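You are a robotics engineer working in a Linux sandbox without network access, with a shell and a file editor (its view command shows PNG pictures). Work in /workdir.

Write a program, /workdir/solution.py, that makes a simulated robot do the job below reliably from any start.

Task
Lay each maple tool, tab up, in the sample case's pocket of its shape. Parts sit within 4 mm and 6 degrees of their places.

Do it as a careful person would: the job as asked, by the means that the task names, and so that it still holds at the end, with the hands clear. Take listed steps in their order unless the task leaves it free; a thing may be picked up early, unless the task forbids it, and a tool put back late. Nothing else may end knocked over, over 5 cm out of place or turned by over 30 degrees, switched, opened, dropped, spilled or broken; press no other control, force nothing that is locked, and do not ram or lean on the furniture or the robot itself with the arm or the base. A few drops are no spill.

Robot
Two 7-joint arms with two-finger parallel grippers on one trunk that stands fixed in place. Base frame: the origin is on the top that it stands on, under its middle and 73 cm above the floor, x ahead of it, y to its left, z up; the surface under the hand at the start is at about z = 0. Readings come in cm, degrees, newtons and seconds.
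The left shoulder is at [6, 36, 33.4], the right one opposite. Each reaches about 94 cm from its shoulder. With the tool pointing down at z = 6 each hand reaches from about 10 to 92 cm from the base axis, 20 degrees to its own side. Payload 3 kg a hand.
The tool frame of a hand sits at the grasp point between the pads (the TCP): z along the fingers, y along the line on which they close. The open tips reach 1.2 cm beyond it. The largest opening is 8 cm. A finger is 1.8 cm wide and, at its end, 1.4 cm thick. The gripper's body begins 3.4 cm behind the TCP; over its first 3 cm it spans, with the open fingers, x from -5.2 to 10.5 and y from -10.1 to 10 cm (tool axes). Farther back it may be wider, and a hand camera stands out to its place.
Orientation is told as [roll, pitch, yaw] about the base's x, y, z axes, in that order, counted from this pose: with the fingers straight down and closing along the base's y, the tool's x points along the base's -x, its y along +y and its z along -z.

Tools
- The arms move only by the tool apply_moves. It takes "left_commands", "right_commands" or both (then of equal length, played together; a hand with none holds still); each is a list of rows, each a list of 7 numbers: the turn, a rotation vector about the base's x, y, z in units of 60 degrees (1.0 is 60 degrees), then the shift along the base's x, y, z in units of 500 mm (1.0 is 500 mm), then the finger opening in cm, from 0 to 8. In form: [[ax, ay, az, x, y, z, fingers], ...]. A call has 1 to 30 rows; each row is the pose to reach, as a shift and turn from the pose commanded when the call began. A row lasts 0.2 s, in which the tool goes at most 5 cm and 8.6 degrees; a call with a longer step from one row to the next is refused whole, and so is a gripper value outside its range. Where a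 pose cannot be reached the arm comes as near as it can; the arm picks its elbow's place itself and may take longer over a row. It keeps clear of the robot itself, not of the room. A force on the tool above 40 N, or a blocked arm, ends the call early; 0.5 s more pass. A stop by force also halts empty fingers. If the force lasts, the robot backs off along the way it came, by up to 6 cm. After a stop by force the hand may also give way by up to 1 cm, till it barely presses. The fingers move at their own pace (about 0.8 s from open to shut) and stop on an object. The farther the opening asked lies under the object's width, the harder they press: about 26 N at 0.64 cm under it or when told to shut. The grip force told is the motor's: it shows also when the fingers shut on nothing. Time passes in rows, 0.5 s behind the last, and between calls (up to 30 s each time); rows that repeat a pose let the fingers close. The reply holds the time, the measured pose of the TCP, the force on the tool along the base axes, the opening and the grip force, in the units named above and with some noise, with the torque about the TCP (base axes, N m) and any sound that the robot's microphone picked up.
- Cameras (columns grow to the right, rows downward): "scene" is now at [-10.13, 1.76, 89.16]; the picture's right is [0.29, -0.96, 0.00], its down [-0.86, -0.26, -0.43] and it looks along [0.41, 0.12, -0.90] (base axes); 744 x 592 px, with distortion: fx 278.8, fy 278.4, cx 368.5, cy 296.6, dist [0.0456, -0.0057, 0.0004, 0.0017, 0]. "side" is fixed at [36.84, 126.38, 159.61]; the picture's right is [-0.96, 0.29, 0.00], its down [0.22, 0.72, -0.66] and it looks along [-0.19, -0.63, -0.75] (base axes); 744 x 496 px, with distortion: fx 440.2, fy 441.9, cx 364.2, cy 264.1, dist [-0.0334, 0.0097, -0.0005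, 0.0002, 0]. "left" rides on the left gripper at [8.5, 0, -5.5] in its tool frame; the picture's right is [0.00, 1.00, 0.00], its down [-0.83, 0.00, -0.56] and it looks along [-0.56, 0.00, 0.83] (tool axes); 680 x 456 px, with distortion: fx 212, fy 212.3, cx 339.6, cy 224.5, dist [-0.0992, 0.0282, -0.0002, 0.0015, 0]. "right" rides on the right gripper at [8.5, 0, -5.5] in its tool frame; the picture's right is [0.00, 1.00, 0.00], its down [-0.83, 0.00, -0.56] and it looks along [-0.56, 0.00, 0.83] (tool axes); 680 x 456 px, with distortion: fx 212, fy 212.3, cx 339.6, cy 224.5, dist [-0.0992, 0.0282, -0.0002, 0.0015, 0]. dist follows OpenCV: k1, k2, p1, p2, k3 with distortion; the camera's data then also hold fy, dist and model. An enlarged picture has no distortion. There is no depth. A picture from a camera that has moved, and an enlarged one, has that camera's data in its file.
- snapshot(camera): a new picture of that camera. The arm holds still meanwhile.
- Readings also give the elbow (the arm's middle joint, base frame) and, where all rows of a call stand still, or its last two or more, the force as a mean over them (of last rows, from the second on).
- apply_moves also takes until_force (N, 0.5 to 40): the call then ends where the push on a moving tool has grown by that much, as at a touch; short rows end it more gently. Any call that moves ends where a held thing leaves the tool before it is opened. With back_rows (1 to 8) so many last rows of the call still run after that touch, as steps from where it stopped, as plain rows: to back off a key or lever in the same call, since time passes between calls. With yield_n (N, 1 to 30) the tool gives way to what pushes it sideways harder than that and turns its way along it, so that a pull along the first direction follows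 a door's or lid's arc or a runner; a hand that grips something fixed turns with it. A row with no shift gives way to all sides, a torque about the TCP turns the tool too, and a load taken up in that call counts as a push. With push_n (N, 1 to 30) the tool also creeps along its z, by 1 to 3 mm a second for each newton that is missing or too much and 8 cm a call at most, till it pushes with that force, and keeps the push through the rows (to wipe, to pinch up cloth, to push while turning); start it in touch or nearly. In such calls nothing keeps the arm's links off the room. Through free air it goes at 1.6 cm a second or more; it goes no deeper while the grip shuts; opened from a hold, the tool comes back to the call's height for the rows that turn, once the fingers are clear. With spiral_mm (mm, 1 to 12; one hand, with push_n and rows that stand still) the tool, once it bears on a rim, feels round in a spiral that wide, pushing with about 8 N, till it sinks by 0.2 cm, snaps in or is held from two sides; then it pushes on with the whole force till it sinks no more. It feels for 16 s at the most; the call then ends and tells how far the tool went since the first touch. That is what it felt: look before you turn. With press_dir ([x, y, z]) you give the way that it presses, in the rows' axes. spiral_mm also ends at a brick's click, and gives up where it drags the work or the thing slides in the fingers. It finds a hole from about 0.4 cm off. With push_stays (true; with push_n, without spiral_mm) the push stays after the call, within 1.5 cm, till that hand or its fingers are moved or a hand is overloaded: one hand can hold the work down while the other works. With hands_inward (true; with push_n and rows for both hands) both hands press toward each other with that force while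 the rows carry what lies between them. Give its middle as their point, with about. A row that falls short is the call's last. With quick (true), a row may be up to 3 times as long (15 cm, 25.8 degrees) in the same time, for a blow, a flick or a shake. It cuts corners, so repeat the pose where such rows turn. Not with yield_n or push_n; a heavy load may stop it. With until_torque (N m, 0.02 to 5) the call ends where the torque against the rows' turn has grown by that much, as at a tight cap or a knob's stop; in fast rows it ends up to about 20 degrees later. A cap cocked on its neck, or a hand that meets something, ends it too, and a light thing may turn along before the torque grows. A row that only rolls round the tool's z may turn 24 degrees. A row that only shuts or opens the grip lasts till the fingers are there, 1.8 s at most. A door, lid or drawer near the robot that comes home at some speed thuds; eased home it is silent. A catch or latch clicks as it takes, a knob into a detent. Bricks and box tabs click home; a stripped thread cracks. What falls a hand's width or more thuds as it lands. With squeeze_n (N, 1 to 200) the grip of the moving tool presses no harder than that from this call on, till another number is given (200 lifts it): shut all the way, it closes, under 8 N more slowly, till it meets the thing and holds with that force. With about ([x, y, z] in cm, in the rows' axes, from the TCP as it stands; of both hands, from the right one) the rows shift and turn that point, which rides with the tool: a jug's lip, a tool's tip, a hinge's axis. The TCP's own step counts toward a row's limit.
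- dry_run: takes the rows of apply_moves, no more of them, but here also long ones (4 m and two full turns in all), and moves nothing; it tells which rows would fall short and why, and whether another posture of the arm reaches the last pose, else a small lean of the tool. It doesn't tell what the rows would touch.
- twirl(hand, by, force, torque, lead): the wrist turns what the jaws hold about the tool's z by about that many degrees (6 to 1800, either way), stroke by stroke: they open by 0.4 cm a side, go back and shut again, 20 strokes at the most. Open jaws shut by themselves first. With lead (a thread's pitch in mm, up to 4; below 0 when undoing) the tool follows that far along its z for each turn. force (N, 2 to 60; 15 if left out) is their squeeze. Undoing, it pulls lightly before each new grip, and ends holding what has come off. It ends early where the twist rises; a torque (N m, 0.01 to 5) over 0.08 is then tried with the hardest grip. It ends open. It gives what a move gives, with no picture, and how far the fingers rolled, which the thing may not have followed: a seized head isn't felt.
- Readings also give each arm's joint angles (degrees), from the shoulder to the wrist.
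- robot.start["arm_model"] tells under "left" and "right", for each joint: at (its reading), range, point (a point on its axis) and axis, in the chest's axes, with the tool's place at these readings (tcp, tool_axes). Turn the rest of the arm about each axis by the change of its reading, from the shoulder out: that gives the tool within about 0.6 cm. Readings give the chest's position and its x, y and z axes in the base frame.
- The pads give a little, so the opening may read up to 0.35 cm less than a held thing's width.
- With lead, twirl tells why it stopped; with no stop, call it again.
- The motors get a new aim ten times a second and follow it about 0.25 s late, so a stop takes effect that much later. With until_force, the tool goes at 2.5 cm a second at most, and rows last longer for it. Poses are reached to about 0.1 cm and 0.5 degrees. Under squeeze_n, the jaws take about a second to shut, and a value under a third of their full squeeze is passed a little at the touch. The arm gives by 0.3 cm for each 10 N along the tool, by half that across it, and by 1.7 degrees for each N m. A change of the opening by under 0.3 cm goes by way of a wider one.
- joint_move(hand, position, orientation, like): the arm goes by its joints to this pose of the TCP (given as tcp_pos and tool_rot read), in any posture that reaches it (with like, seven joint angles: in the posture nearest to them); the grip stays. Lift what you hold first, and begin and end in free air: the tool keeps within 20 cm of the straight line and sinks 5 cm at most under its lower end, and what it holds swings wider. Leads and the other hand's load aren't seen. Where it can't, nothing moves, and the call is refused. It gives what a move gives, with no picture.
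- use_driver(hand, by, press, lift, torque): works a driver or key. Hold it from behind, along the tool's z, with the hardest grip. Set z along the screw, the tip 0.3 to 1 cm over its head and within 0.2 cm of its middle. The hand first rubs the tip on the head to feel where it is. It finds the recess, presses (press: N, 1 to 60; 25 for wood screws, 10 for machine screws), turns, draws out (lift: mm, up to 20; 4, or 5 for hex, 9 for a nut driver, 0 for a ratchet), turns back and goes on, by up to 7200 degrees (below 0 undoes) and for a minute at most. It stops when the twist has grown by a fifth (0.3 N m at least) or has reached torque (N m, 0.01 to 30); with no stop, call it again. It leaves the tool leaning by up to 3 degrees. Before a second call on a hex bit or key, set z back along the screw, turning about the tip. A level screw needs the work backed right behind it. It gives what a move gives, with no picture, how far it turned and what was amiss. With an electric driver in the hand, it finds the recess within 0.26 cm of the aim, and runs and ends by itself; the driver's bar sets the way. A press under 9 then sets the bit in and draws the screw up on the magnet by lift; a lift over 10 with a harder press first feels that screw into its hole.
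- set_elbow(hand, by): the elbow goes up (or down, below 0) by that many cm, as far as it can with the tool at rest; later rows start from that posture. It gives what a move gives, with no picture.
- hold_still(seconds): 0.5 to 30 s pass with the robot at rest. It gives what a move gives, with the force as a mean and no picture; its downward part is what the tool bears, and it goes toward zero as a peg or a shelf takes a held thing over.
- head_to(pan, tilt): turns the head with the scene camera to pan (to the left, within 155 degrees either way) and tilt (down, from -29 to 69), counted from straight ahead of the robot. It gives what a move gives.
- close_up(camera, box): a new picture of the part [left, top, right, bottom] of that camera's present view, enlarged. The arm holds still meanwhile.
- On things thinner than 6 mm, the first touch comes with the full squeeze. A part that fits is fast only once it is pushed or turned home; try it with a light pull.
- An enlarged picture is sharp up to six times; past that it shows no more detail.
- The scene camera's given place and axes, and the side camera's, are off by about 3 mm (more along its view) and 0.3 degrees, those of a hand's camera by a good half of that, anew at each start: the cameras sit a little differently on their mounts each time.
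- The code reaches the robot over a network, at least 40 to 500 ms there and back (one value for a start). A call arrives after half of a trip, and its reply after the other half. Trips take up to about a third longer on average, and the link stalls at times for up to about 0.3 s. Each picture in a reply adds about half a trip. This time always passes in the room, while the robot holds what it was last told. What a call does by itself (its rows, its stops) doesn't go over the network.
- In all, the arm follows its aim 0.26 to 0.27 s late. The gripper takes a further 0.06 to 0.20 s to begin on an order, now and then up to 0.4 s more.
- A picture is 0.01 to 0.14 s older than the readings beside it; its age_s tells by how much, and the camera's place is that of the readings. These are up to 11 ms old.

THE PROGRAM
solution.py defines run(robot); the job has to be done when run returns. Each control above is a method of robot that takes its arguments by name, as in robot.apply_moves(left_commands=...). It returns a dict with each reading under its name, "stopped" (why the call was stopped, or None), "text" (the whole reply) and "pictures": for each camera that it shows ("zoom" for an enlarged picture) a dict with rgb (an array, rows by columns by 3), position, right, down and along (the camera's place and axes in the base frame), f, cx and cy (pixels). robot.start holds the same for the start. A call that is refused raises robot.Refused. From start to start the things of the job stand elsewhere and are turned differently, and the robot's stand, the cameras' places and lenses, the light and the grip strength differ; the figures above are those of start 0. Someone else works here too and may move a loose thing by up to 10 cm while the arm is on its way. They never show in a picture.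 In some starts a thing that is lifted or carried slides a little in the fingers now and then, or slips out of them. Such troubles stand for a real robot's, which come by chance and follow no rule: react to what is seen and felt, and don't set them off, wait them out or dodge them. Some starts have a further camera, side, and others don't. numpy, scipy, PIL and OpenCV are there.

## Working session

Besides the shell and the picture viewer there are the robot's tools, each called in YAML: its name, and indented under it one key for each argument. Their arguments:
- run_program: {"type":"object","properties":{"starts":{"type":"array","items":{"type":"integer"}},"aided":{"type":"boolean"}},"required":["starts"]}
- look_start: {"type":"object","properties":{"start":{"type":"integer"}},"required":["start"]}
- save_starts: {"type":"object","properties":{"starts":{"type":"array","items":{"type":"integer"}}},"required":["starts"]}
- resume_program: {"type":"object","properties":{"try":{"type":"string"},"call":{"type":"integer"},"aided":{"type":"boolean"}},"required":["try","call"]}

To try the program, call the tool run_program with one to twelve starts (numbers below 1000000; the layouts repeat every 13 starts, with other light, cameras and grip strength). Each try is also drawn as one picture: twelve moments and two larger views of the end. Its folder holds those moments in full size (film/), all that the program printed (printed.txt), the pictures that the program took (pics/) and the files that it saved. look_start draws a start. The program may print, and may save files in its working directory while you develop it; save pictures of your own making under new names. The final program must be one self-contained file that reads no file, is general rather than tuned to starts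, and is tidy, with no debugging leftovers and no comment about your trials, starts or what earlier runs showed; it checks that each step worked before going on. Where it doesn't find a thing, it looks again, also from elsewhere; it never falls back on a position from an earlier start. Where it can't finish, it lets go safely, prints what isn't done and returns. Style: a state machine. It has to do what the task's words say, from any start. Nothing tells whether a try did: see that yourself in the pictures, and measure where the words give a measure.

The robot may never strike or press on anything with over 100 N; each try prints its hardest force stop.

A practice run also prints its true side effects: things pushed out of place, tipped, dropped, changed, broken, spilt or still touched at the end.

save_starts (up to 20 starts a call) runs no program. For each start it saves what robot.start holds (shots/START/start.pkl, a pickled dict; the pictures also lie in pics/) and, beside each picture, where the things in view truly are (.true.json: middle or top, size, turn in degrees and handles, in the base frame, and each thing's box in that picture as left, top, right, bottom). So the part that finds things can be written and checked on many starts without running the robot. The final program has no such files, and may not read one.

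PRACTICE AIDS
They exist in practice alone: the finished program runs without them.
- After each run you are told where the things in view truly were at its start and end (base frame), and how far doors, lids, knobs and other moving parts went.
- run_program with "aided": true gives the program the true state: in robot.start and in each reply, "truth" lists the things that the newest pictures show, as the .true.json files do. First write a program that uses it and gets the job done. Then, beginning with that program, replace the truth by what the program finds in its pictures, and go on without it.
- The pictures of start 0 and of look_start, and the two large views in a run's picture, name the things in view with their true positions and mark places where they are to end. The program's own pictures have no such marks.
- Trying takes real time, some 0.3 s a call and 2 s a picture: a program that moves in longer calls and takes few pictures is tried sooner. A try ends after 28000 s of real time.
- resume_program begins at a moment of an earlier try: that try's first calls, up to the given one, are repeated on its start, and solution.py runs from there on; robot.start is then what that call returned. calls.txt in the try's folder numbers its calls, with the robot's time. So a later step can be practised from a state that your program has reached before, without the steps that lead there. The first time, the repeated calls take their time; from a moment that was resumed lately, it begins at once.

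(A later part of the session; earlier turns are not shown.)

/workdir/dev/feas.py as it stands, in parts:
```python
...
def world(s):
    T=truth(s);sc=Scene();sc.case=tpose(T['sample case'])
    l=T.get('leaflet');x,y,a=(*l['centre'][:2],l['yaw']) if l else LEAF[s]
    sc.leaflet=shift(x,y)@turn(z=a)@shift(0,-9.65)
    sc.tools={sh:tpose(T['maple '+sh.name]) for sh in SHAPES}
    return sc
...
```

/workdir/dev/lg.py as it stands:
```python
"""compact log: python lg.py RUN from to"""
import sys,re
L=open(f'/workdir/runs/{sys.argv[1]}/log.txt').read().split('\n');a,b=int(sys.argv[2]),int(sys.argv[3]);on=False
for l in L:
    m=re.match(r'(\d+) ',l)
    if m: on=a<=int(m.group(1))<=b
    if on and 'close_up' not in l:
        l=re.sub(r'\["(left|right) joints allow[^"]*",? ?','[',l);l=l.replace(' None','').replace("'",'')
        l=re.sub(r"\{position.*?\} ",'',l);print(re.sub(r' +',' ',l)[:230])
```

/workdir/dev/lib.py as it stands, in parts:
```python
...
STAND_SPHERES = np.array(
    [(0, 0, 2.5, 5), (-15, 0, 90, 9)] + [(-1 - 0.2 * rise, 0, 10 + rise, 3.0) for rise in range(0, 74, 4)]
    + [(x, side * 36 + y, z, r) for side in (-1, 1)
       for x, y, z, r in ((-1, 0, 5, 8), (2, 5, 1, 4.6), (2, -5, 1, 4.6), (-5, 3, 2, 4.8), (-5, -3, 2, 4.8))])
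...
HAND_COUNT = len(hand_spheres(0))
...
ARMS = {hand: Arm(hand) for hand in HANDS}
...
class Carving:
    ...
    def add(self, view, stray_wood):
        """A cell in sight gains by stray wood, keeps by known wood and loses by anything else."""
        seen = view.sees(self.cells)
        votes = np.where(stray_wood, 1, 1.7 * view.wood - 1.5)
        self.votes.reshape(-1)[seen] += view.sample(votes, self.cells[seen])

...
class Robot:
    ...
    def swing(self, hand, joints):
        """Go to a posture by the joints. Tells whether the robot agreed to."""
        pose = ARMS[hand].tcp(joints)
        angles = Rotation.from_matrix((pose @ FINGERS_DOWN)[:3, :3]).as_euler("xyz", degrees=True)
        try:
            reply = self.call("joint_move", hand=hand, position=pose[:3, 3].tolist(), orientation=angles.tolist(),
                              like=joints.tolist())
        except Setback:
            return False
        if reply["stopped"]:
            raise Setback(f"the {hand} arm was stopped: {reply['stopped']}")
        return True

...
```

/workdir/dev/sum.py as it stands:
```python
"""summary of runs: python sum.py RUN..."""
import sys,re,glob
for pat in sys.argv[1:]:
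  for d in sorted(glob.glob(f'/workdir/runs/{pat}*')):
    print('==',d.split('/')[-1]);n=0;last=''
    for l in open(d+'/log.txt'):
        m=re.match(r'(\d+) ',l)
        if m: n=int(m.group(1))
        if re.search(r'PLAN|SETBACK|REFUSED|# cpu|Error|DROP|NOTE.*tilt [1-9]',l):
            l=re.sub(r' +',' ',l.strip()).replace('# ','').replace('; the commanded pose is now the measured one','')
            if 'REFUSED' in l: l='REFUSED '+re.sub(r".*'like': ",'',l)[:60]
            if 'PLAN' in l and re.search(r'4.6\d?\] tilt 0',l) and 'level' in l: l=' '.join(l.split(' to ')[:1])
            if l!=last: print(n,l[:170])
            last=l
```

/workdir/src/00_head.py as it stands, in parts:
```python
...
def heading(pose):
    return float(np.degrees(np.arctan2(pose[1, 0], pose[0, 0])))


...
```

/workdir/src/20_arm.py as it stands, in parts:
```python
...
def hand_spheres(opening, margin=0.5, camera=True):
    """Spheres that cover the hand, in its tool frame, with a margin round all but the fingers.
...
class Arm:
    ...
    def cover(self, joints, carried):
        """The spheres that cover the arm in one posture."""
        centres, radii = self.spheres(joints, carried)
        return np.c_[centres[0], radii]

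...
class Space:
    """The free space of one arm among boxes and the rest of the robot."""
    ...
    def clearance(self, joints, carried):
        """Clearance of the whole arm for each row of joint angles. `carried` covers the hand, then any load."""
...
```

run_program:
  starts: [27,31,35,36,37,38]
  aided: true

```text
start 27: the program ran to its end; ended at 1647 s after 921 calls; force stops 0; side effects: none; picture: runs/026_start27/film.png
truly, at the start (base frame, cm): maple open spanner middle [21.9, -36.5, 1.8], turned 150.0 degrees; maple mallet middle [4.6, 20.1, 1.8], turned -108.0 degrees; maple stubby driver middle [11.6, -50.9, 1.8], turned -120.0 degrees; maple tape measure middle [18.6, 29.6, 1.8], turned 45.0 degrees; maple pliers middle [35.6, -40.7, 1.8], turned -93.0 degrees; maple ring spanner middle [19.5, 16.9, 1.8], turned -31.0 degrees; maple plumb bob middle [35.0, 33.4, 1.8], turned 85.0 degrees; maple dusting brush middle [52.8, -25.3, 1.8], turned -55.0 degrees; maple magnifier middle [36.8, -59.6, 1.8], turned -59.0 degrees; maple clamp middle [14.2, -3.1, 1.8], turned 96.0 degrees; maple try square middle [41.9, 14.9, 1.8], turned -79.0 degrees; maple angle key middle [24.1, -51.1, 1.8], turned -122.0 degrees; maple pocket level middle [59.0, -4.3, 1.8], turned -92.0 degrees; sample case lid middle [51.9, -10.0, 18.5], turned to 102.0 degrees (shut 0.0, open 102.0); sample case middle [32.5, -10.0, 3.2], turned -90.0 degrees; sample case latch middle [18.0, -10.0, 3.7], turned to 125.0 degrees (shut 0.0, open 125.0)
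truly, at the end (base frame, cm): maple open spanner middle [41.7, -1.6, 6.4], turned -89.0 degrees; maple mallet middle [41.0, -19.1, 6.4], turned -90.0 degrees; maple stubby driver middle [37.6, -0.2, 6.4], turned -90.0 degrees; maple tape measure middle [35.6, -10.1, 6.4], turned -90.0 degrees; maple pliers middle [34.8, -20.0, 6.4], turned -90.0 degrees; maple ring spanner middle [33.6, -0.1, 6.4], turned -90.0 degrees; maple plumb bob middle [31.1, -9.7, 6.4], turned -89.0 degrees; maple dusting brush middle [30.4, -20.6, 6.4], turned -89.0 degrees; maple magnifier middle [28.6, 0.9, 6.4], turned -89.0 degrees; maple clamp middle [26.4, -10.6, 6.4], turned -89.0 degrees; maple try square middle [25.6, -20.8, 6.4], turned -90.0 degrees; maple angle key middle [23.7, 0.5, 6.4], turned -90.0 degrees; maple pocket level middle [23.7, -19.0, 6.4], turned 90.0 degrees
truly, parts that move: sample case lid turns from 0 (shut) to 102 (open) degrees: 102 at the start, 102 to 102 on the way, 102 at the end; sample case latch turns from 0 (shut) to 125 (open) degrees: 125 at the start, 125 to 125 on the way, 125 at the end
calibrate: the hands' cameras do not see the case where the head's camera does
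The stubby driver is in its pocket.
The mallet is in its pocket.
The open spanner is not where it was.
The open spanner is in its pocket.
The ring spanner is in its pocket.
The pliers is in its pocket.
The tape measure is in its pocket.
The magnifier is in its pocket.
The plumb bob is in its pocket.
The clamp is in its pocket.
The dusting brush is not where it was.
The dusting brush is not where it was.
The dusting brush is not where it was.
The dusting brush is not where it was.
seat: the dusting brush does not go into its pocket
The dusting brush is in its pocket.
seat: the pocket level does not go into its pocket
seat: the pocket level does not go into its pocket
The pocket level is in its pocket.
The angle key is in its pocket.
The try square is in its pocket.
All tools are in their pockets.

start 31: the program ran to its end; ended at 989 s after 571 calls; force stops 0; side effects: sample brush on the floor; picture: runs/026_start31/film.png
truly, at the start (base frame, cm): maple open spanner middle [24.5, -34.5, 1.8], turned 113.0 degrees; maple mallet middle [5.3, 22.1, 1.8], turned -143.0 degrees; maple stubby driver middle [33.2, -35.1, 1.8], turned -101.0 degrees; maple tape measure middle [26.3, 48.3, 1.8], turned -117.0 degrees; maple pliers middle [33.0, -52.6, 1.8], turned -32.0 degrees; maple ring spanner middle [52.6, 18.1, 1.8], turned 176.0 degrees; maple plumb bob middle [23.0, 34.1, 1.8], turned 173.0 degrees; maple dusting brush middle [1.9, -20.4, 1.8], turned 139.0 degrees; maple magnifier middle [8.9, -60.2, 1.8], turned 179.0 degrees; maple clamp middle [34.7, 38.2, 1.8], turned -86.0 degrees; maple try square middle [31.1, 23.3, 1.8], turned -89.0 degrees; maple angle key middle [20.0, -53.1, 1.8], turned 108.0 degrees; maple pocket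 level middle [53.4, 26.8, 1.8], turned -110.0 degrees; sample case lid middle [46.9, -5.0, 18.5], turned to 102.0 degrees (shut 0.0, open 102.0); sample case middle [27.5, -5.0, 3.2], turned -90.0 degrees
truly, at the end (base frame, cm): maple open spanner middle [36.8, 3.3, 6.4], turned -90.0 degrees; maple mallet middle [35.8, -14.1, 6.4], turned -90.0 degrees; maple stubby driver middle [32.5, 4.8, 6.4], turned -90.0 degrees; maple tape measure middle [30.6, -5.1, 6.4], turned -89.0 degrees; maple pliers middle [29.5, -15.0, 6.4], turned -90.0 degrees; maple ring spanner middle [28.5, 4.9, 6.4], turned -90.0 degrees; maple plumb bob middle [26.1, -4.8, 6.4], turned -90.0 degrees; maple dusting brush middle [-42.5, -12.9, -71.2], turned 89.0 degrees; maple magnifier middle [23.6, 5.9, 6.4], turned -90.0 degrees; maple clamp middle [21.5, -5.4, 6.4], turned -90.0 degrees; maple try square middle [20.4, -15.7, 6.4], turned -90.0 degrees; maple angle key middle [18.9, 5.6, 6.4], turned -90.0 degrees; maple pocket level middle [18.6, -13.8, 6.4], turned -90.0 degrees
truly, parts that move: sample case lid turns from 0 (shut) to 102 (open) degrees: 102 at the start, 102 to 102 on the way, 102 at the end; sample case latch turns from 0 (shut) to 125 (open) degrees: 125 at the start, 125 to 125 on the way, 125 at the end
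The stubby driver is in its pocket.
The open spanner is in its pocket.
The mallet is in its pocket.
The ring spanner is in its pocket.
The pliers is in its pocket.
The tape measure is in its pocket.
The magnifier is in its pocket.
The plumb bob is in its pocket.
The clamp is in its pocket.
approach: the right arm found no way to [  3. -22.   7.]
approach: the right arm found no way to [  3. -22.   7.]
carry: the left arm was stopped: stopped (left hand): the held thing left the tool; the commanded pose is now the measured one
The pocket level is in its pocket.
The angle key is in its pocket.
The try square is in its pocket.
Not in the case: dusting brush.

start 35: the program ran to its end; ended at 819 s after 454 calls; force stops 0; side effects: none; picture: runs/026_start35/film.png
truly, at the start (base frame, cm): maple open spanner middle [22.9, -30.0, 1.8], turned -82.0 degrees; maple mallet middle [11.7, 23.6, 1.8], turned 2.0 degrees; maple stubby driver middle [29.1, -29.0, 1.8], turned 93.0 degrees; maple tape measure middle [28.3, 43.0, 1.8], turned -143.0 degrees; maple pliers middle [35.6, -28.3, 1.8], turned 84.0 degrees; maple ring spanner middle [61.7, 24.8, 1.8], turned 125.0 degrees; maple plumb bob middle [56.8, 36.8, 1.8], turned -15.0 degrees; maple dusting brush middle [9.4, -21.3, 1.8], turned -50.0 degrees; maple magnifier middle [40.4, -40.6, 1.8], turned -160.0 degrees; maple clamp middle [52.1, 49.4, 1.8], turned 137.0 degrees; maple try square middle [38.4, 32.5, 1.8], turned -49.0 degrees; maple angle key middle [50.0, -19.4, 1.8], turned 70.0 degrees; maple pocket level middle [56.1, 7.7, 1.8], turned -46.0 degrees; sample case lid middle [51.9, 0.0, 18.5], turned to 102.0 degrees (shut 0.0, open 102.0); sample case middle [32.5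, 0.0, 3.2], turned -90.0 degrees
truly, at the end (base frame, cm): maple open spanner middle [41.8, 8.3, 6.4], turned -90.0 degrees; maple mallet middle [40.8, -9.1, 6.4], turned -89.0 degrees; maple stubby driver middle [37.5, 9.8, 6.4], turned -90.0 degrees; maple tape measure middle [35.5, 0.0, 6.4], turned -90.0 degrees; maple pliers middle [34.6, -10.0, 6.4], turned -90.0 degrees; maple ring spanner middle [33.7, 9.9, 6.4], turned -90.0 degrees; maple plumb bob middle [30.9, 0.5, 6.4], turned -90.0 degrees; maple dusting brush middle [30.3, -10.3, 6.4], turned -90.0 degrees; maple magnifier middle [28.6, 11.1, 6.4], turned -90.0 degrees; maple clamp middle [26.4, -0.4, 6.4], turned -90.0 degrees; maple try square middle [25.3, -10.7, 6.4], turned -90.0 degrees; maple angle key middle [23.8, 10.5, 6.4], turned -90.0 degrees; maple pocket level middle [23.5, -8.8, 6.4], turned -90.0 degrees
truly, parts that move: sample case lid turns from 0 (shut) to 102 (open) degrees: 102 at the start, 102 to 102 on the way, 102 at the end; sample case latch turns from 0 (shut) to 125 (open) degrees: 125 at the start, 125 to 125 on the way, 125 at the end
The stubby driver is in its pocket.
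The mallet is in its pocket.
The open spanner is in its pocket.
The ring spanner is in its pocket.
The pliers is in its pocket.
The tape measure is in its pocket.
The magnifier is in its pocket.
The plumb bob is in its pocket.
The clamp is in its pocket.
The pocket level is in its pocket.
The angle key is in its pocket.
The try square is in its pocket.
All tools are in their pockets.

start 36: the program ran to its end; ended at 1195 s after 734 calls; force stops 0; side effects: none; picture: runs/026_start36/film.png
truly, at the start (base frame, cm): maple open spanner middle [14.0, -1.9, 1.8], turned -95.0 degrees; maple mallet middle [22.3, 46.4, 1.8], turned -19.0 degrees; maple stubby driver middle [2.5, -15.2, 1.8], turned -71.0 degrees; maple tape measure middle [24.9, 59.0, 1.8], turned 48.0 degrees; maple pliers middle [32.8, -9.7, 1.8], turned -27.0 degrees; maple ring spanner middle [2.8, 53.5, 1.8], turned 158.0 degrees; maple plumb bob middle [51.8, 65.9, 1.8], turned -21.0 degrees; maple dusting brush middle [43.6, -6.8, 1.8], turned -74.0 degrees; maple magnifier middle [38.2, -21.6, 1.8], turned 101.0 degrees; maple clamp middle [36.8, 54.6, 1.8], turned -113.0 degrees; maple try square middle [46.4, 48.2, 1.8], turned -85.0 degrees; maple angle key middle [34.1, -31.2, 1.8], turned 162.0 degrees; maple pocket level middle [37.9, 67.8, 1.8], turned 129.0 degrees; sample case lid middle [51.9, 20.0, 18.5], turned to 102.0 degrees (shut 0.0, open 102.0); sample case middle [32.5, 20.0, 3.2], turned -90.0 degrees; leaflet middle [65.8, -13.0, 13.3], turned -89.0 degrees
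truly, at the end (base frame, cm): maple open spanner middle [41.8, 28.3, 6.4], turned -90.0 degrees; maple mallet middle [40.9, 11.0, 6.4], turned -90.0 degrees; maple stubby driver middle [37.5, 29.8, 6.4], turned -90.0 degrees; maple tape measure middle [35.5, 19.9, 6.4], turned -90.0 degrees; maple pliers middle [34.6, 10.0, 6.4], turned -90.0 degrees; maple ring spanner middle [33.6, 29.9, 6.4], turned -90.0 degrees; maple plumb bob middle [31.0, 20.3, 6.4], turned -90.0 degrees; maple dusting brush middle [30.3, 9.3, 6.4], turned -90.0 degrees; maple magnifier middle [28.6, 31.0, 6.4], turned -90.0 degrees; maple clamp middle [26.4, 19.6, 6.4], turned -90.0 degrees; maple try square middle [25.6, 9.2, 6.4], turned -90.0 degrees; maple angle key middle [23.7, 30.5, 6.4], turned -90.0 degrees; maple pocket level middle [23.6, 11.1, 6.4], turned -90.0 degrees
truly, parts that move: sample case lid turns from 0 (shut) to 102 (open) degrees: 102 at the start, 102 to 102 on the way, 102 at the end; sample case latch turns from 0 (shut) to 125 (open) degrees: 125 at the start, 125 to 125 on the way, 125 at the end
approach: the left arm found no way to [  1. -13.   7.]
carry: the left arm found no way to [12. 70.  7.]
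The stubby driver is in its pocket.
The mallet is in its pocket.
The open spanner is in its pocket.
approach: the left arm found no way to [ 2. 53.  7.]
approach: the left arm found no way to [ 2. 53.  7.]
carry: the left hand was stopped: stopped in row 13 (left hand): the held thing left the tool; the commanded pose is now the measured one
The ring spanner is in its pocket.
The pliers is in its pocket.
The tape measure is not where it was.
The tape measure is in its pocket.
The magnifier is in its pocket.
The plumb bob is in its pocket.
The clamp is in its pocket.
carry: the right hand was stopped: stopped in row 1 (right hand): the held thing left the tool; the commanded pose is now the measured one
carry: the right hand was stopped: stopped in row 3 (right hand): the held thing left the tool; the commanded pose is now the measured one
The dusting brush is in its pocket.
The pocket level is in its pocket.
The angle key is in its pocket.
The try square is in its pocket.
All tools are in their pockets.

start 37: the program ran to its end; ended at 754 s after 462 calls; force stops 0; side effects: none; picture: runs/026_start37/film.png
truly, at the start (base frame, cm): maple open spanner middle [8.6, -16.1, 1.8], turned 107.0 degrees; maple mallet middle [26.6, 34.7, 1.8], turned 172.0 degrees; maple stubby driver middle [32.3, -32.8, 1.8], turned 101.0 degrees; maple tape measure middle [29.8, 52.2, 1.8], turned -48.0 degrees; maple pliers middle [43.9, -22.6, 1.8], turned 177.0 degrees; maple ring spanner middle [8.6, 18.2, 1.8], turned -25.0 degrees; maple plumb bob middle [42.8, 23.1, 1.8], turned 138.0 degrees; maple dusting brush middle [43.6, -31.8, 1.8], turned 166.0 degrees; maple magnifier middle [39.1, -50.9, 1.8], turned -3.0 degrees; maple clamp middle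 [50.0, 40.0, 1.8], turned 36.0 degrees; maple try square middle [65.4, 25.7, 1.8], turned 82.0 degrees; maple angle key middle [21.5, -53.3, 1.8], turned 8.0 degrees; maple pocket level middle [30.9, 24.8, 1.8], turned -174.0 degrees; sample case lid middle [51.9, 0.0, 18.5], turned to 102.0 degrees (shut 0.0, open 102.0); sample case middle [32.5, 0.0, 3.2], turned -90.0 degrees
truly, at the end (base frame, cm): maple open spanner middle [41.9, 8.3, 6.4], turned -90.0 degrees; maple mallet middle [40.9, -9.2, 6.4], turned -90.0 degrees; maple stubby driver middle [37.6, 10.0, 6.4], turned -90.0 degrees; maple tape measure middle [35.4, -0.1, 6.4], turned -91.0 degrees; maple pliers middle [34.5, -9.9, 6.4], turned -90.0 degrees; maple ring spanner middle [33.7, 9.9, 6.4], turned -90.0 degrees; maple plumb bob middle [31.0, 0.4, 6.4], turned -90.0 degrees; maple dusting brush middle [30.2, -10.4, 6.4], turned -90.0 degrees; maple magnifier middle [28.6, 11.0, 6.4], turned -89.0 degrees; maple clamp middle [26.4, -0.4, 6.4], turned -90.0 degrees; maple try square middle [25.5, -10.7, 6.4], turned -90.0 degrees; maple angle key middle [23.8, 10.5, 6.4], turned -90.0 degrees; maple pocket level middle [23.7, -9.0, 6.4], turned -90.0 degrees
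truly, parts that move: sample case lid turns from 0 (shut) to 102 (open) degrees: 102 at the start, 102 to 102 on the way, 102 at the end; sample case latch turns from 0 (shut) to 125 (open) degrees: 125 at the start, 125 to 125 on the way, 125 at the end
The stubby driver is in its pocket.
The mallet is in its pocket.
The open spanner is in its pocket.
The ring spanner is in its pocket.
The pliers is in its pocket.
The tape measure is in its pocket.
The magnifier is in its pocket.
The plumb bob is in its pocket.
The clamp is in its pocket.
The dusting brush is in its pocket.
The pocket level is in its pocket.
The angle key is in its pocket.
The try square is in its pocket.
All tools are in their pockets.

start 38: the program ran to its end; ended at 754 s after 440 calls; force stops 0; side effects: none; picture: runs/026_start38/film.png
truly, at the start (base frame, cm): maple open spanner middle [22.0, -56.0, 1.8], turned -153.0 degrees; maple mallet middle [20.6, 25.6, 1.8], turned 40.0 degrees; maple stubby driver middle [37.2, -36.6, 1.8], turned 99.0 degrees; maple tape measure middle [10.8, 6.6, 1.8], turned -13.0 degrees; maple pliers middle [26.6, -38.5, 1.8], turned -160.0 degrees; maple ring spanner middle [39.1, 26.7, 1.8], turned 66.0 degrees; maple plumb bob middle [62.4, 24.8, 1.8], turned -82.0 degrees; maple dusting brush middle [42.3, -37.6, 1.8], turned -87.0 degrees; maple magnifier middle [38.3, -57.0, 1.8], turned -84.0 degrees; maple clamp middle [33.0, 42.3, 1.8], turned 82.0 degrees; maple try square middle [54.3, 12.4, 1.8], turned 53.0 degrees; maple angle key middle [5.5, -23.1, 1.8], turned -54.0 degrees; maple pocket level middle [43.3, 15.4, 1.8], turned 155.0 degrees; sample case lid middle [51.9, -10.0, 18.5], turned to 102.0 degrees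 (shut 0.0, open 102.0); leaflet middle [61.1, -48.1, 13.3], turned -83.0 degrees; sample case middle [32.5, -10.0, 3.2], turned -90.0 degrees
truly, at the end (base frame, cm): maple open spanner middle [41.9, -1.6, 6.4], turned -90.0 degrees; maple mallet middle [40.9, -18.9, 6.4], turned -90.0 degrees; maple stubby driver middle [37.7, -0.2, 6.4], turned -90.0 degrees; maple tape measure middle [35.4, -10.0, 6.4], turned -90.0 degrees; maple pliers middle [34.6, -19.9, 6.4], turned -90.0 degrees; maple ring spanner middle [33.7, -0.1, 6.4], turned -90.0 degrees; maple plumb bob middle [31.0, -9.7, 6.4], turned -90.0 degrees; maple dusting brush middle [30.3, -20.7, 6.4], turned -90.0 degrees; maple magnifier middle [28.6, 1.1, 6.4], turned -90.0 degrees; maple clamp middle [26.5, -10.4, 6.4], turned -90.0 degrees; maple try square middle [25.5, -20.8, 6.4], turned -90.0 degrees; maple angle key middle [23.8, 0.6, 6.4], turned -90.0 degrees; maple pocket level middle [23.6, -18.8, 6.4], turned -90.0 degrees
truly, parts that move: sample case lid turns from 0 (shut) to 102 (open) degrees: 102 at the start, 102 to 102 on the way, 102 at the end; sample case latch turns from 0 (shut) to 125 (open) degrees: 125 at the start, 125 to 125 on the way, 125 at the end
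The stubby driver is in its pocket.
The mallet is in its pocket.
The open spanner is in its pocket.
The ring spanner is in its pocket.
The pliers is in its pocket.
The tape measure is in its pocket.
The magnifier is in its pocket.
The plumb bob is in its pocket.
The clamp is in its pocket.
The dusting brush is in its pocket.
The pocket level is in its pocket.
The angle key is in its pocket.
The try square is in its pocket.
All tools are in their pockets.
```

```bash
cd /workdir/dev; python sum.py 026_start31 026_start36 | cut -c1-200 | grep -v "gcost [0-9.]* slant [0-9]*$"
```

```text
== 026_start31
139 PLAN mallet right w 4.0 gcost 8.9 slant 50 to [ 36.32 -38.59 0. ] tilt 0 > 0 skew 0 [ 84. 26. 3. 128. 118. 32. 29.] level cpu 2.3
322 PLAN dusting brush right w 0.8 gcost 4.2 slant 50 to [ 32.48 -43.34 0. ] tilt 0 > 0 skew 0 [119. 4. -2. 169. -20. 56. -3.] JOINTS cpu 19.3
335 REFUSED [119.4, 3.9, -2.1, 169.2, -19.8, 56.4, -3.2]} it found no wa
336 SETBACK approach the right arm found no way to [ 3. -22. 7.]
339 REFUSED [135.3, -71.9, 14.4, 137.2, -3.2, -26.8, -11.5]} it found no
351 PLAN dusting brush right w 0.8 gcost 4.2 slant 50 to [ 36.02 -34.46 0. ] tilt 0 > 0 skew 0 [119. 4. -2. 169. -20. 56. -3.] JOINTS cpu 16.8
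360 REFUSED [119.4, 3.9, -2.1, 169.2, -19.8, 56.4, -3.2]} it found no wa
360 SETBACK approach the right arm found no way to [ 3. -22. 7.]
375 PLAN dusting brush left w 2.0 gcost 3.7 slant 0 to [34.59 40.81 0. ] tilt 0 > 0 skew 0 [-17. -58. 116. 122. 72. 54. 13.] JOINTS cpu 24.8
391 SETBACK carry the left arm was stopped: stopped (left hand): the held thing left the tool
547 cpu 164.314772969
== 026_start36
81 PLAN stubby driver left w 4.0 gcost 7.2 slant 50 to [10.42 75.84 0. ] tilt 0 > 0 skew 0 [159. 51. -52. 118. 0. 61. -53.] JOINTS cpu 33.1
82 SETBACK approach the left arm found no way to [ 1. -13. 7.]
90 PLAN stubby driver left w 4.0 gcost 7.2 slant 50 to [12.29 72.17 0. ] tilt 0 > 0 skew 0 [159. 51. -52. 118. 0. 61. -53.] JOINTS cpu 45.2
108 SETBACK carry the left arm found no way to [12. 70. 7.]
125 PLAN stubby driver right w 4.0 gcost 7.2 slant 50 to [ 24.46 -17.28 0. ] tilt 0 > 0 skew 0 [136. 4. -9. 169. -67. 52. -9.] JOINTS cpu 5.9
142 REFUSED [151.5, -76.8, 11.4, 155.3, -64.0, 57.1, -0.6]} it found no 
182 PLAN mallet left w 4.0 gcost 7.2 slant 50 to [11.46 66.92 0. ] tilt 0 > 0 skew 0 [-50. 9. 4. 160. 22. 60. 6.] level cpu 0.7
198 PLAN mallet left w 0.8 gcost 1.7 slant 20 to [16.76 74.08 0. ] tilt 0 > 0 skew 0 [ -87. 4. 5. 161. 19. 34. -164.] level cpu 2.0
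235 PLAN open spanner left w 4.0 gcost 3.0 slant 0 to [ 13.79 -11.57 0. ] tilt 0 > 0 skew 0 [ 78. 9. -0. 158. -0. 13. -107.] level cpu 0.5
283 REFUSED [-93.7, 6.1, -29.0, 166.7, 35.3, 58.2, 2.9]} it found no way
285 SETBACK approach the left arm found no way to [ 2. 53. 7.]
293 REFUSED [-93.7, 6.1, -29.0, 166.7, 35.3, 58.2, 2.9]} it found no way
295 SETBACK approach the left arm found no way to [ 2. 53. 7.]
302 PLAN ring spanner left w 4.0 gcost 7.2 slant 50 to [ 9.66 61.37 0. ] tilt 0 > 0 skew 0 [-85. 8. -3. 163. -16. 59. -4.] level cpu 1.2
330 SETBACK carry the left hand was stopped: stopped in row 13 (left hand): the held thing left the tool
346 NOTE ring spanner [19. 54.15 1.32] tilt 90 true tilt 90 dist 0.08
346 PLAN ring spanner left w 3.5 gcost 3.1 slant 90 to [ 8.13 68.87 1.35] tilt 90 > 90 skew 0 [-64. 9. 5. 160. 16. 44. 7.] level cpu 3.4
349 NOTE ring spanner [18.92 54.09 1.32] tilt 90 true tilt 90 dist 0.12
360 NOTE ring spanner [ 8.09 68.78 1.34] tilt 90 true tilt 90 dist 0.11
365 PLAN ring spanner left w 4.0 gcost 4.7 slant 59 to [ 6. 67.39 0. ] tilt 90 > 0 skew 0 [-129. 19. 56. 153. -66. 52. -189.] level cpu 3.8
369 NOTE ring spanner [ 8.05 68.81 1.34] tilt 90 true tilt 90 dist 0.13
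546 SETBACK carry the right hand was stopped: stopped in row 1 (right hand): the held thing left the tool
570 SETBACK carry the right hand was stopped: stopped in row 3 (right hand): the held thing left the tool
625 PLAN angle key left w 0.8 gcost 0.0 slant 0 to [ 39.17 -26.53 0. ] tilt 0 > 0 skew 0 [ 45. 58. 32. 77. -34. 55. -113.] level cpu 1.2
695 cpu 190.62803341
```

```bash
cd /workdir/dev; python lg.py 026_start31 322 393 | grep -v "^ # fit\|snapshot\|rim \|STATE" | sed -E 's/ \[-?[0-9.]+, -?[0-9.]+, -?[0-9.]+\] ?$//; s/joint_move/jm/' | cut -c1-150 | awk 'NR<18 || NR>48'
```

```text
 # PLAN dusting brush right w 0.8 gcost 4.2 slant 50 to [ 32.48 -43.34 0. ] tilt 0 > 0 skew 0 [119. 4. -2. 169. -20. 56. -3.] JOINTS cpu 19.3
323 601.5 apply_moves right {rows: 2, last: [0.0, 0.0, 0.0, 0.0, 0.0, 0.0, 2.6]} -> [14.2, -82.8, 39.93] [-0.1, 0.1, -80.0] [-77.4, -14.9, -2.4, 125.0
324 603.5 jm left -> [27.52, -8.33, 32.56] [-4.5, 20.3, 179.4] [5.8, -21.8, 60.9, 133.5, -1.7, 53.0, -113.2] 4.36
325 605.9 jm left -> [51.51, 22.94, 39.99] [13.5, 18.8, -93.1] [-23.9, -26.8, 41.8, 132.9, -4.1, 58.3, -77.3] 4.36
326 607.7 jm left -> [43.12, 60.38, 46.2] [21.7, 2.8, -9.9] [-52.5, -30.7, 21.4, 132.3, -7.7, 63.8, -40.4] 4.36
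327 609.7 jm left -> [14.19, 82.66, 39.94] [0.0, 0.0, 80.0] [-77.5, -15.2, -2.3, 125.2, -0.6, 70.0, 0.5] 4.36
328 612.9 jm right -> [42.3, -64.92, 47.13] [3.2, -15.8, -41.8] [-34.3, -27.1, -4.2, 130.1, 0.4, 60.9, 2.9] 2.52
329 614.9 jm right -> [50.01, -34.0, 54.16] [8.9, -31.0, -5.6] [6.5, -39.0, -4.2, 135.2, 2.6, 51.9, 4.5] 2.52
330 616.9 jm right -> [35.36, -8.47, 60.83] [18.8, -45.2, 27.7] [48.4, -51.0, -5.3, 140.4, 5.0, 43.0, 5.5] 2.52
331 619.0 jm right -> [10.27, -1.03, 66.67] [36.9, -57.3, 52.7] [90.1, -63.1, -6.1, 145.8, 7.3, 33.6, 7.0] 2.52
332 621.1 jm right -> [-9.24, -10.99, 71.48] [67.6, -63.1, 66.0] [132.5, -74.9, -7.4, 150.7, 9.3, 24.9, 8.8] 2.52
333 622.7 jm right -> [-24.86, -31.66, 59.3] [-57.6, -70.4, -142.5] [159.6, -80.4, 11.4, 170.2, -5.8, 10.9, 0.7] 2.52
334 624.6 jm right -> [-25.99, -19.76, 30.31] [-21.4, -19.6, 167.7] [147.2, -44.5, 11.7, 169.9, -17.6, 32.4, 6.3] 2.52
335 626.5 jm right -> [-7.36, -19.28, 10.81] [-22.3, 34.1, 152.7] [131.9, -8.5, 14.9, 169.7, -30.0, 53.9, 11.9] 2.52
REFUSED jm right it found no way there; nothing moved
336 627.7 jm right -> [-1.64, -19.71, 8.74] [-12.1, 42.7, 144.8] [123.9, -2.2, 8.1, 169.3, -25.0, 55.3, 4.7] 2.52
REFUSED jm right it found no way there; nothing moved
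 # SETBACK approach the right arm found no way to [ 3. -22. 7.]
361 689.8 apply_moves right {rows: 4, last: [0.0, 0.0, 0.0, 0.0, 0.0, 4.0, 2.6], until_force: 6.0} -> [-1.06, -19.84, 14.85] [-4.5, 51.6, 150.4] [124.
 # missing [] puzzles []
363 691.7 jm right -> [-3.25, -18.68, 15.02] [-4.1, 47.6, 152.6] [125.5, -10.7, 9.1, 164.0, -16.9, 72.2, -8.6] 2.52
364 693.1 jm right -> [-16.3, -12.32, 28.69] [-16.4, 26.4, 161.9] [135.0, -24.8, 10.6, 150.2, -19.9, 75.1, -13.2] 2.52
365 694.9 jm right -> [-13.05, -16.2, 60.9] [-38.1, 0.3, 164.6] [151.2, -53.6, 5.5, 129.9, -33.2, 95.4, -15.7] 2.52
366 696.9 jm right -> [1.28, -6.98, 60.07] [-32.0, -2.9, 125.5] [112.0, -50.4, 4.8, 127.9, -27.3, 92.9, -13.1] 2.52
367 698.8 jm right -> [19.82, -7.76, 59.46] [-25.8, -6.4, 85.3] [72.9, -47.2, 3.9, 126.1, -21.5, 90.3, -10.1] 2.52
368 700.8 jm right -> [35.64, -20.15, 59.03] [-19.2, -9.6, 43.8] [33.6, -43.8, 3.1, 124.0, -15.6, 87.8, -7.1] 2.52
369 702.8 jm right -> [41.58, -41.33, 58.93] [-12.5, -12.7, 1.9] [-5.6, -40.7, 2.0, 122.2, -9.9, 84.7, -4.6] 2.52
370 704.8 jm right -> [32.77, -63.55, 58.96] [-5.4, -15.5, -41.3] [-44.9, -37.6, 0.9, 120.5, -4.1, 81.4, -1.9] 2.52
371 706.6 jm right -> [14.16, -82.79, 39.98] [0.0, 0.0, -79.8] [-77.3, -15.0, -2.5, 125.0, -0.7, 70.0, 0.3] 2.52
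 # missing [] puzzles []
 # PLAN dusting brush left w 2.0 gcost 3.7 slant 0 to [34.59 40.81 0. ] tilt 0 > 0 skew 0 [-17. -58. 116. 122. 72. 54. 13.] JOINTS cpu 24.8
376 734.9 apply_moves left {rows: 2, last: [0.0, 0.0, 0.0, 0.0, 0.0, 0.0, 3.3]} -> [14.23, 82.78, 39.94] [0.0, 0.1, 80.0] [-77.3, -15.0, -2.4, 125.0, 
377 738.8 jm left -> [26.34, 64.25, 85.11] [1.9, -46.2, 51.1] [-48.9, -36.7, -2.1, 90.2, -3.2, 80.3, 0.0] 3.36
378 741.1 jm left -> [-6.5, 33.01, 104.47] [168.3, -87.5, -140.6] [0.8, -55.0, 19.0, 53.9, -39.1, 97.0, 11.7] 3.36
379 743.1 jm left -> [-39.75, 11.42, 86.33] [113.0, -63.8, -150.3] [11.0, -64.8, 49.6, 36.2, -5.6, 99.3, 18.1] 3.36
380 744.3 jm left -> [-39.47, 1.36, 80.53] [74.0, -55.3, -127.4] [10.9, -59.9, 60.5, 41.2, 5.7, 96.3, 15.6] 3.36
381 747.1 jm left -> [-25.06, -25.97, 46.55] [7.0, -24.2, -80.5] [-1.5, -52.2, 88.5, 81.8, 39.8, 74.5, 16.1] 3.36
382 749.1 jm left -> [-9.43, -18.82, 10.99] [-12.3, 7.9, -39.7] [-13.9, -47.3, 114.9, 122.2, 76.4, 54.5, 15.2] 3.36
383 750.3 jm left -> [-1.29, -17.53, 5.75] [-0.1, 0.3, -41.2] [-18.1, -56.5, 116.6, 122.4, 70.6, 52.6, 13.0] 3.36
dry left {rows: 3, last: [-0.11, -0.3, 0.4, 0.02, -0.04, 0.04, 3.3]} every row is in reach
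385 751.5 apply_moves left {rows: 1, last: [-0.11, -0.3, 0.4, 0.02, -0.04, -1.56, 3.3]} -> [-1.33, -17.57, 4.22] [0.2, -0.2, -40.7] [-19.0, -58.1, 118
386 753.2 apply_moves left {rows: 5, last: [-0.01, 0.27, -0.1, 0.06, 0.0, -2.43, 3.3], until_force: 6.0} -> [-1.29, -17.68, 1.81] [0.2, -0.2, -40.7] [
387 754.5 apply_moves left {rows: 2, last: [0.0, 0.0, 0.0, 0.0, 0.0, 0.0, 0.0]} -> [-1.28, -17.66, 1.77] [0.2, -0.2, -40.7] [-21.1, -60.2, 121.4, 120.
389 756.3 apply_moves left {rows: 4, last: [-0.01, 0.27, -0.1, 0.01, 0.09, 4.02, 0.0]} -> [-1.27, -17.56, 5.85] [-0.2, 0.2, -40.7] [-17.7, -56.9, 116.
390 760.0 jm left -> [-9.4, -20.35, 12.8] [-7.6, -16.0, -50.9] [-2.2, -56.8, 109.9, 124.1, 74.7, 39.9, 10.3] 0.01
391 760.9 jm left -> [-9.49, -20.39, 12.86] [-8.0, -16.0, -51.1] [-2.4, -56.2, 110.2, 124.1, 74.8, 39.3, 9.8] 0.01 [-1.3, -0.4, 0.4] stopped (left han
 # SETBACK carry the left arm was stopped: stopped (left hand): the held thing left the tool; the commanded pose is now the measured one
392 762.4 apply_moves left {rows: 2, last: [0.0, 0.0, 0.0, 0.0, 0.0, 0.0, 3.79]} -> [-9.4, -20.38, 12.85] [-7.7, -16.2, -50.9] [-2.3, -56.5, 110.1, 12
393 764.7 apply_moves left {rows: 4, last: [0.0, 0.0, 0.0, 0.0, 0.0, 4.0, 3.79], until_force: 6.0} -> [-9.4, -20.33, 16.81] [-7.7, -16.2, -50.9] [1.1,
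```

View /workdir/runs/026_start31/film.png

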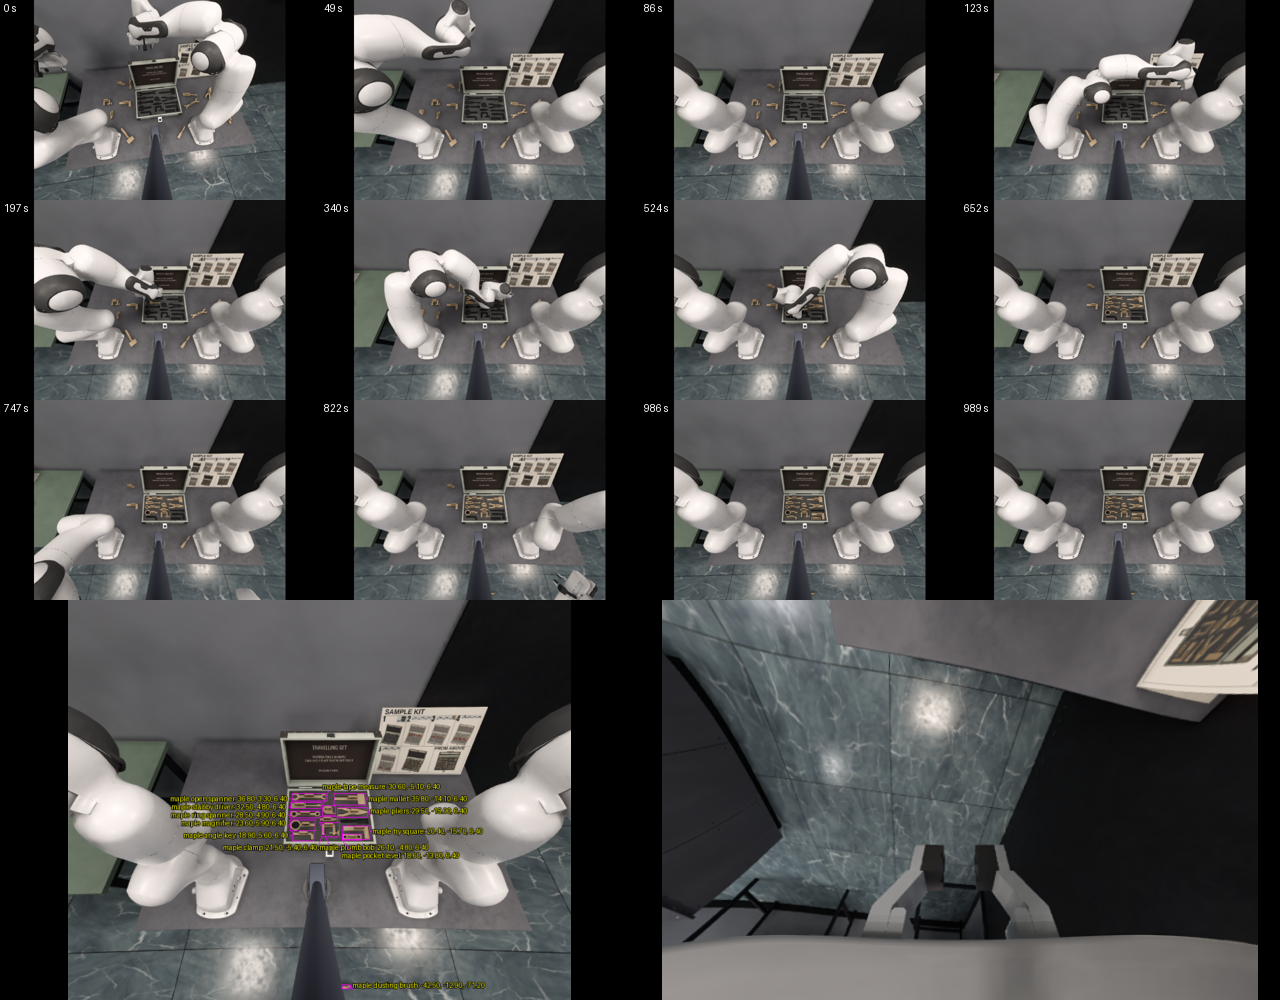

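```bash
cd /workdir/dev; export OMP_NUM_THREADS=1 OPENBLAS_NUM_THREADS=1; cat > y1.py <<'E'
from feas import *
def parts(hand,q,opening):
    arm=ARMS[hand];sp=Space(hand,[]);C=arm.cover(np.array(q,float),hand_spheres(opening));link=np.r_[arm.sphere_link,np.full(HAND_COUNT,8)]
    out=[]
    for i in np.flatnonzero(link>=3):
        for j in np.flatnonzero(link<=2):
            if link[i]-link[j]>=3: out.append((np.linalg.norm(C[i,:3]-C[j,:3])-C[i,3]-C[j,3],link[i],i-len(arm.sphere_link),link[j]))
        for j,s in enumerate(STAND_SPHERES): out.append((np.linalg.norm(C[i,:3]-s[:3])-C[i,3]-s[3],link[i],i-len(arm.sphere_link),100+j))
    out.sort();seen=set();res=[]
    for d,a,i,b in out:
        if (a,b) not in seen and len(res)<4: seen.add((a,b));res.append(f'{d:.1f} L{a}/{i}-{b}')
    return round(sp.clearance(np.array([q],float),hand_spheres(opening))[0],2),res
if __name__=='__main__':
  print('no',parts('right',[119.4,3.9,-2.1,169.2,-19.8,56.4,-3.2],2.6))
  print('ok',parts('right',[123.9,-2.2,8.1,169.3,-25.0,55.3,4.7],2.6))
  print('ok',parts('right',[114.2,-0.7,10.9,169.5,-27.2,52.9,-4.8],2.6))
  print('no',parts('left',[-93.7,6.1,-29.0,166.7,35.3,58.2,2.9],2.6))
  print('ok',parts('left',[-85,8,-3,163,-16,59,-4],5.8))
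  print('no',parts('right',[135.3,-71.9,14.4,137.2,-3.2,-26.8,-11.5],2.6))
  print('no',parts('right',[151.5,-76.8,11.4,155.3,-64.0,57.1,-0.6],4))
  import re,glob
  rows=[]
  for f in glob.glob('/workdir/runs/02[46]*/log.txt')+glob.glob('/workdir/runs/01[45]*/log.txt'):
    for l in open(f):
        m=re.match(r'\d+ [\d.]+ (joint_move|apply_moves) (\w+) .*-> \[.*?\] \[.*?\] (\[.*?\]) ([\d.]+)',l)
        if m:
            q=eval(m.group(3))
            if q[3]>160 and q[1]>-10: rows.append((m.group(1),m.group(2),q,float(m.group(4))))
  res=[]
  for k,h,q,w in rows:
    C=ARMS[h].cover(np.array(q),hand_spheres(w))[-HAND_COUNT:];col=Space(h,[]).column
    D=np.linalg.norm(C[:,None,:3]-col[:,:3],axis=2)-C[:,3:]-col[:,3];res.append((D.min().round(1),int(D.min(1).argmin()),k,h,q,w))
  res.sort()
  for r in [r for r in res if r[2]=='joint_move'][:5]+[r for r in res if r[2]!='joint_move'][:5]: print(r)
E
python y1.py
```

```text
no (np.float64(1.12), ['2.3 L8/16-121', '3.7 L6/-2-106', '3.8 L6/-2-105', '4.1 L8/24-103'])
ok (np.float64(2.55), ['3.8 L8/16-121', '4.7 L8/24-104', '4.9 L8/24-105', '5.1 L8/16-124'])
ok (np.float64(1.76), ['2.5 L8/24-104', '3.2 L8/24-103', '3.6 L8/16-121', '3.6 L8/24-105'])
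no (np.float64(1.76), ['2.5 L8/16-126', '4.5 L8/16-129', '6.0 L8/16-127', '6.5 L8/16-0'])
ok (np.float64(4.04), ['7.2 L8/41-127', '8.0 L8/34-1', '8.2 L8/41-126', '8.4 L8/41-0'])
no (np.float64(5.0), ['14.3 L5/-12-2', '21.4 L4/-14-1', '24.1 L3/-20-0', '24.5 L5/-12-1'])
no (np.float64(5.0), ['10.1 L5/-10-2', '13.6 L5/-9-1', '14.9 L8/41-116', '15.1 L8/41-117'])
(np.float64(5.1), 16, 'joint_move', 'left', [58.7, 3.7, 1.5, 169.6, 31.8, 55.5, 4.7], 5.72)
(np.float64(5.3), 36, 'joint_move', 'right', [-45.5, 4.1, -1.9, 168.8, -16.3, 56.7, -2.7], 5.78)
(np.float64(5.5), 0, 'joint_move', 'right', [83.2, 9.8, 5.9, 163.7, 150.8, -18.7, 16.8], 5.43)
(np.float64(5.6), 36, 'joint_move', 'right', [-44.6, 4.6, -2.0, 168.2, -15.1, 56.9, -2.7], 5.81)
(np.float64(5.7), 28, 'joint_move', 'right', [91.0, 10.3, 8.2, 163.8, 146.7, -18.1, 31.3], 2.24)
(np.float64(4.8), 0, 'apply_moves', 'right', [97.7, 18.3, -4.7, 164.5, 140.3, -9.6, 31.5], 0.72)
(np.float64(4.8), 34, 'apply_moves', 'left', [78.4, 13.8, 9.9, 165.7, -0.4, 50.8, 3.2], 2.67)
(np.float64(4.8), 34, 'apply_moves', 'left', [78.5, 13.8, 9.9, 165.7, -0.4, 50.8, 3.2], 4.44)
(np.float64(4.8), 34, 'apply_moves', 'right', [-33.8, 13.2, 6.3, 165.9, -0.8, 50.7, 2.3], 0.71)
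(np.float64(4.9), 0, 'apply_moves', 'right', [96.2, 18.7, -3.7, 164.0, 140.5, -9.9, 30.9], 5.43)
```

```bash
cd /workdir/dev; export OMP_NUM_THREADS=1 OPENBLAS_NUM_THREADS=1; cat > y2.py <<'E'
from feas import *
import re,glob
rows=[]
for f in glob.glob('/workdir/runs/02[46]*/log.txt')+glob.glob('/workdir/runs/01[2345]*/log.txt'):
    for l in open(f):
        m=re.match(r'\d+ [\d.]+ (joint_move|apply_moves) (\w+) .*-> (\[.*?\]) \[.*?\] (\[.*?\]) ([\d.]+)',l)
        if m and eval(m.group(3))[0]<25 and eval(m.group(3))[2]<25: rows.append((m.group(1),m.group(2),eval(m.group(4)),float(m.group(5))))
for name,idx in (('base',[21,26]),('feet',[22,23,24,25,27,28,29,30]),('mast',list(range(21)))):
  res=[]
  for k,h,q,w in rows:
    C=ARMS[h].cover(np.array(q),hand_spheres(w))[len(ARMS[h].sphere_link)-12:];col=STAND_SPHERES[idx]
    D=np.linalg.norm(C[:,None,:3]-col[:,:3],axis=2)-C[:,3:]-col[:,3];res.append((float(D.min().round(1)),int(D.min(1).argmin())-12,k))
  res.sort();print(name,[r[:2] for r in res if r[2]=='joint_move'][:7],[r[:2] for r in res if r[2]!='joint_move'][:7])
for s in range(13):
    sc=world(s);print(s,sc.case[:2,3],[(sh.name,p[:2,3].round(),round(heading(p))) for sh,p in sc.tools.items() if p[0,3]<13 and abs(p[1,3])<30])
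E
python y2.py | sed 's/array//g'
```

```text
base [(2.6, 16), (3.6, 16), (3.8, 16), (3.8, 19), (4.1, 0), (4.2, 0), (4.4, 0)] [(1.5, 16), (1.6, 16), (2.3, 16), (2.6, 0), (2.6, 0), (2.7, 16), (2.9, 0)]
feet [(4.7, 16), (4.8, 16), (5.1, 16), (5.2, 35), (5.4, 16), (5.5, 41), (5.5, 41)] [(2.3, 16), (2.4, 16), (3.2, 0), (3.2, 0), (3.3, 0), (3.4, 0), (3.4, 0)]
mast [(0.0, -12), (0.2, -12), (0.3, -12), (0.3, -12), (0.7, -7), (0.7, -7), (0.7, -7)] [(-1.9, -12), (-1.5, -12), (-1.5, -12), (-1.4, -12), (-1.4, -12), (-1.3, -12), (-1.2, -12)]
0 [32.5 20. ] []
1 [ 32.5 -10. ] [('mallet', ([ 5., 20.]), -108)]
2 [32.5 20. ] [('ring spanner', ([ 8., 14.]), 87), ('angle key', ([10., -9.]), 69)]
3 [32.5 10. ] [('mallet', ([ 8., 21.]), -116), ('open spanner', ([  4., -15.]), 4)]
4 [32.5  0. ] [('stubby driver', ([ 12., -22.]), 123), ('mallet', ([12.,  6.]), 81)]
5 [27.5 -5. ] [('mallet', ([ 5., 22.]), -143), ('dusting brush', ([  2., -20.]), 139)]
6 [ 32.5 -20. ] [('mallet', ([ 12., -16.]), 110), ('clamp', ([13., 14.]), -2)]
7 [32.5 20. ] []
8 [32.5  0. ] [('open spanner', ([ 12., -22.]), -78), ('tape measure', ([ 6., 23.]), 4)]
9 [32.5  0. ] [('mallet', ([12., 24.]), 2), ('dusting brush', ([  9., -21.]), -50)]
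10 [32.5 20. ] [('stubby driver', ([  2., -15.]), -71)]
11 [32.5  0. ] [('open spanner', ([  9., -16.]), 107), ('ring spanner', ([ 9., 18.]), -25)]
12 [ 32.5 -10. ] [('tape measure', ([11.,  7.]), -13), ('angle key', ([  6., -23.]), -54)]
```

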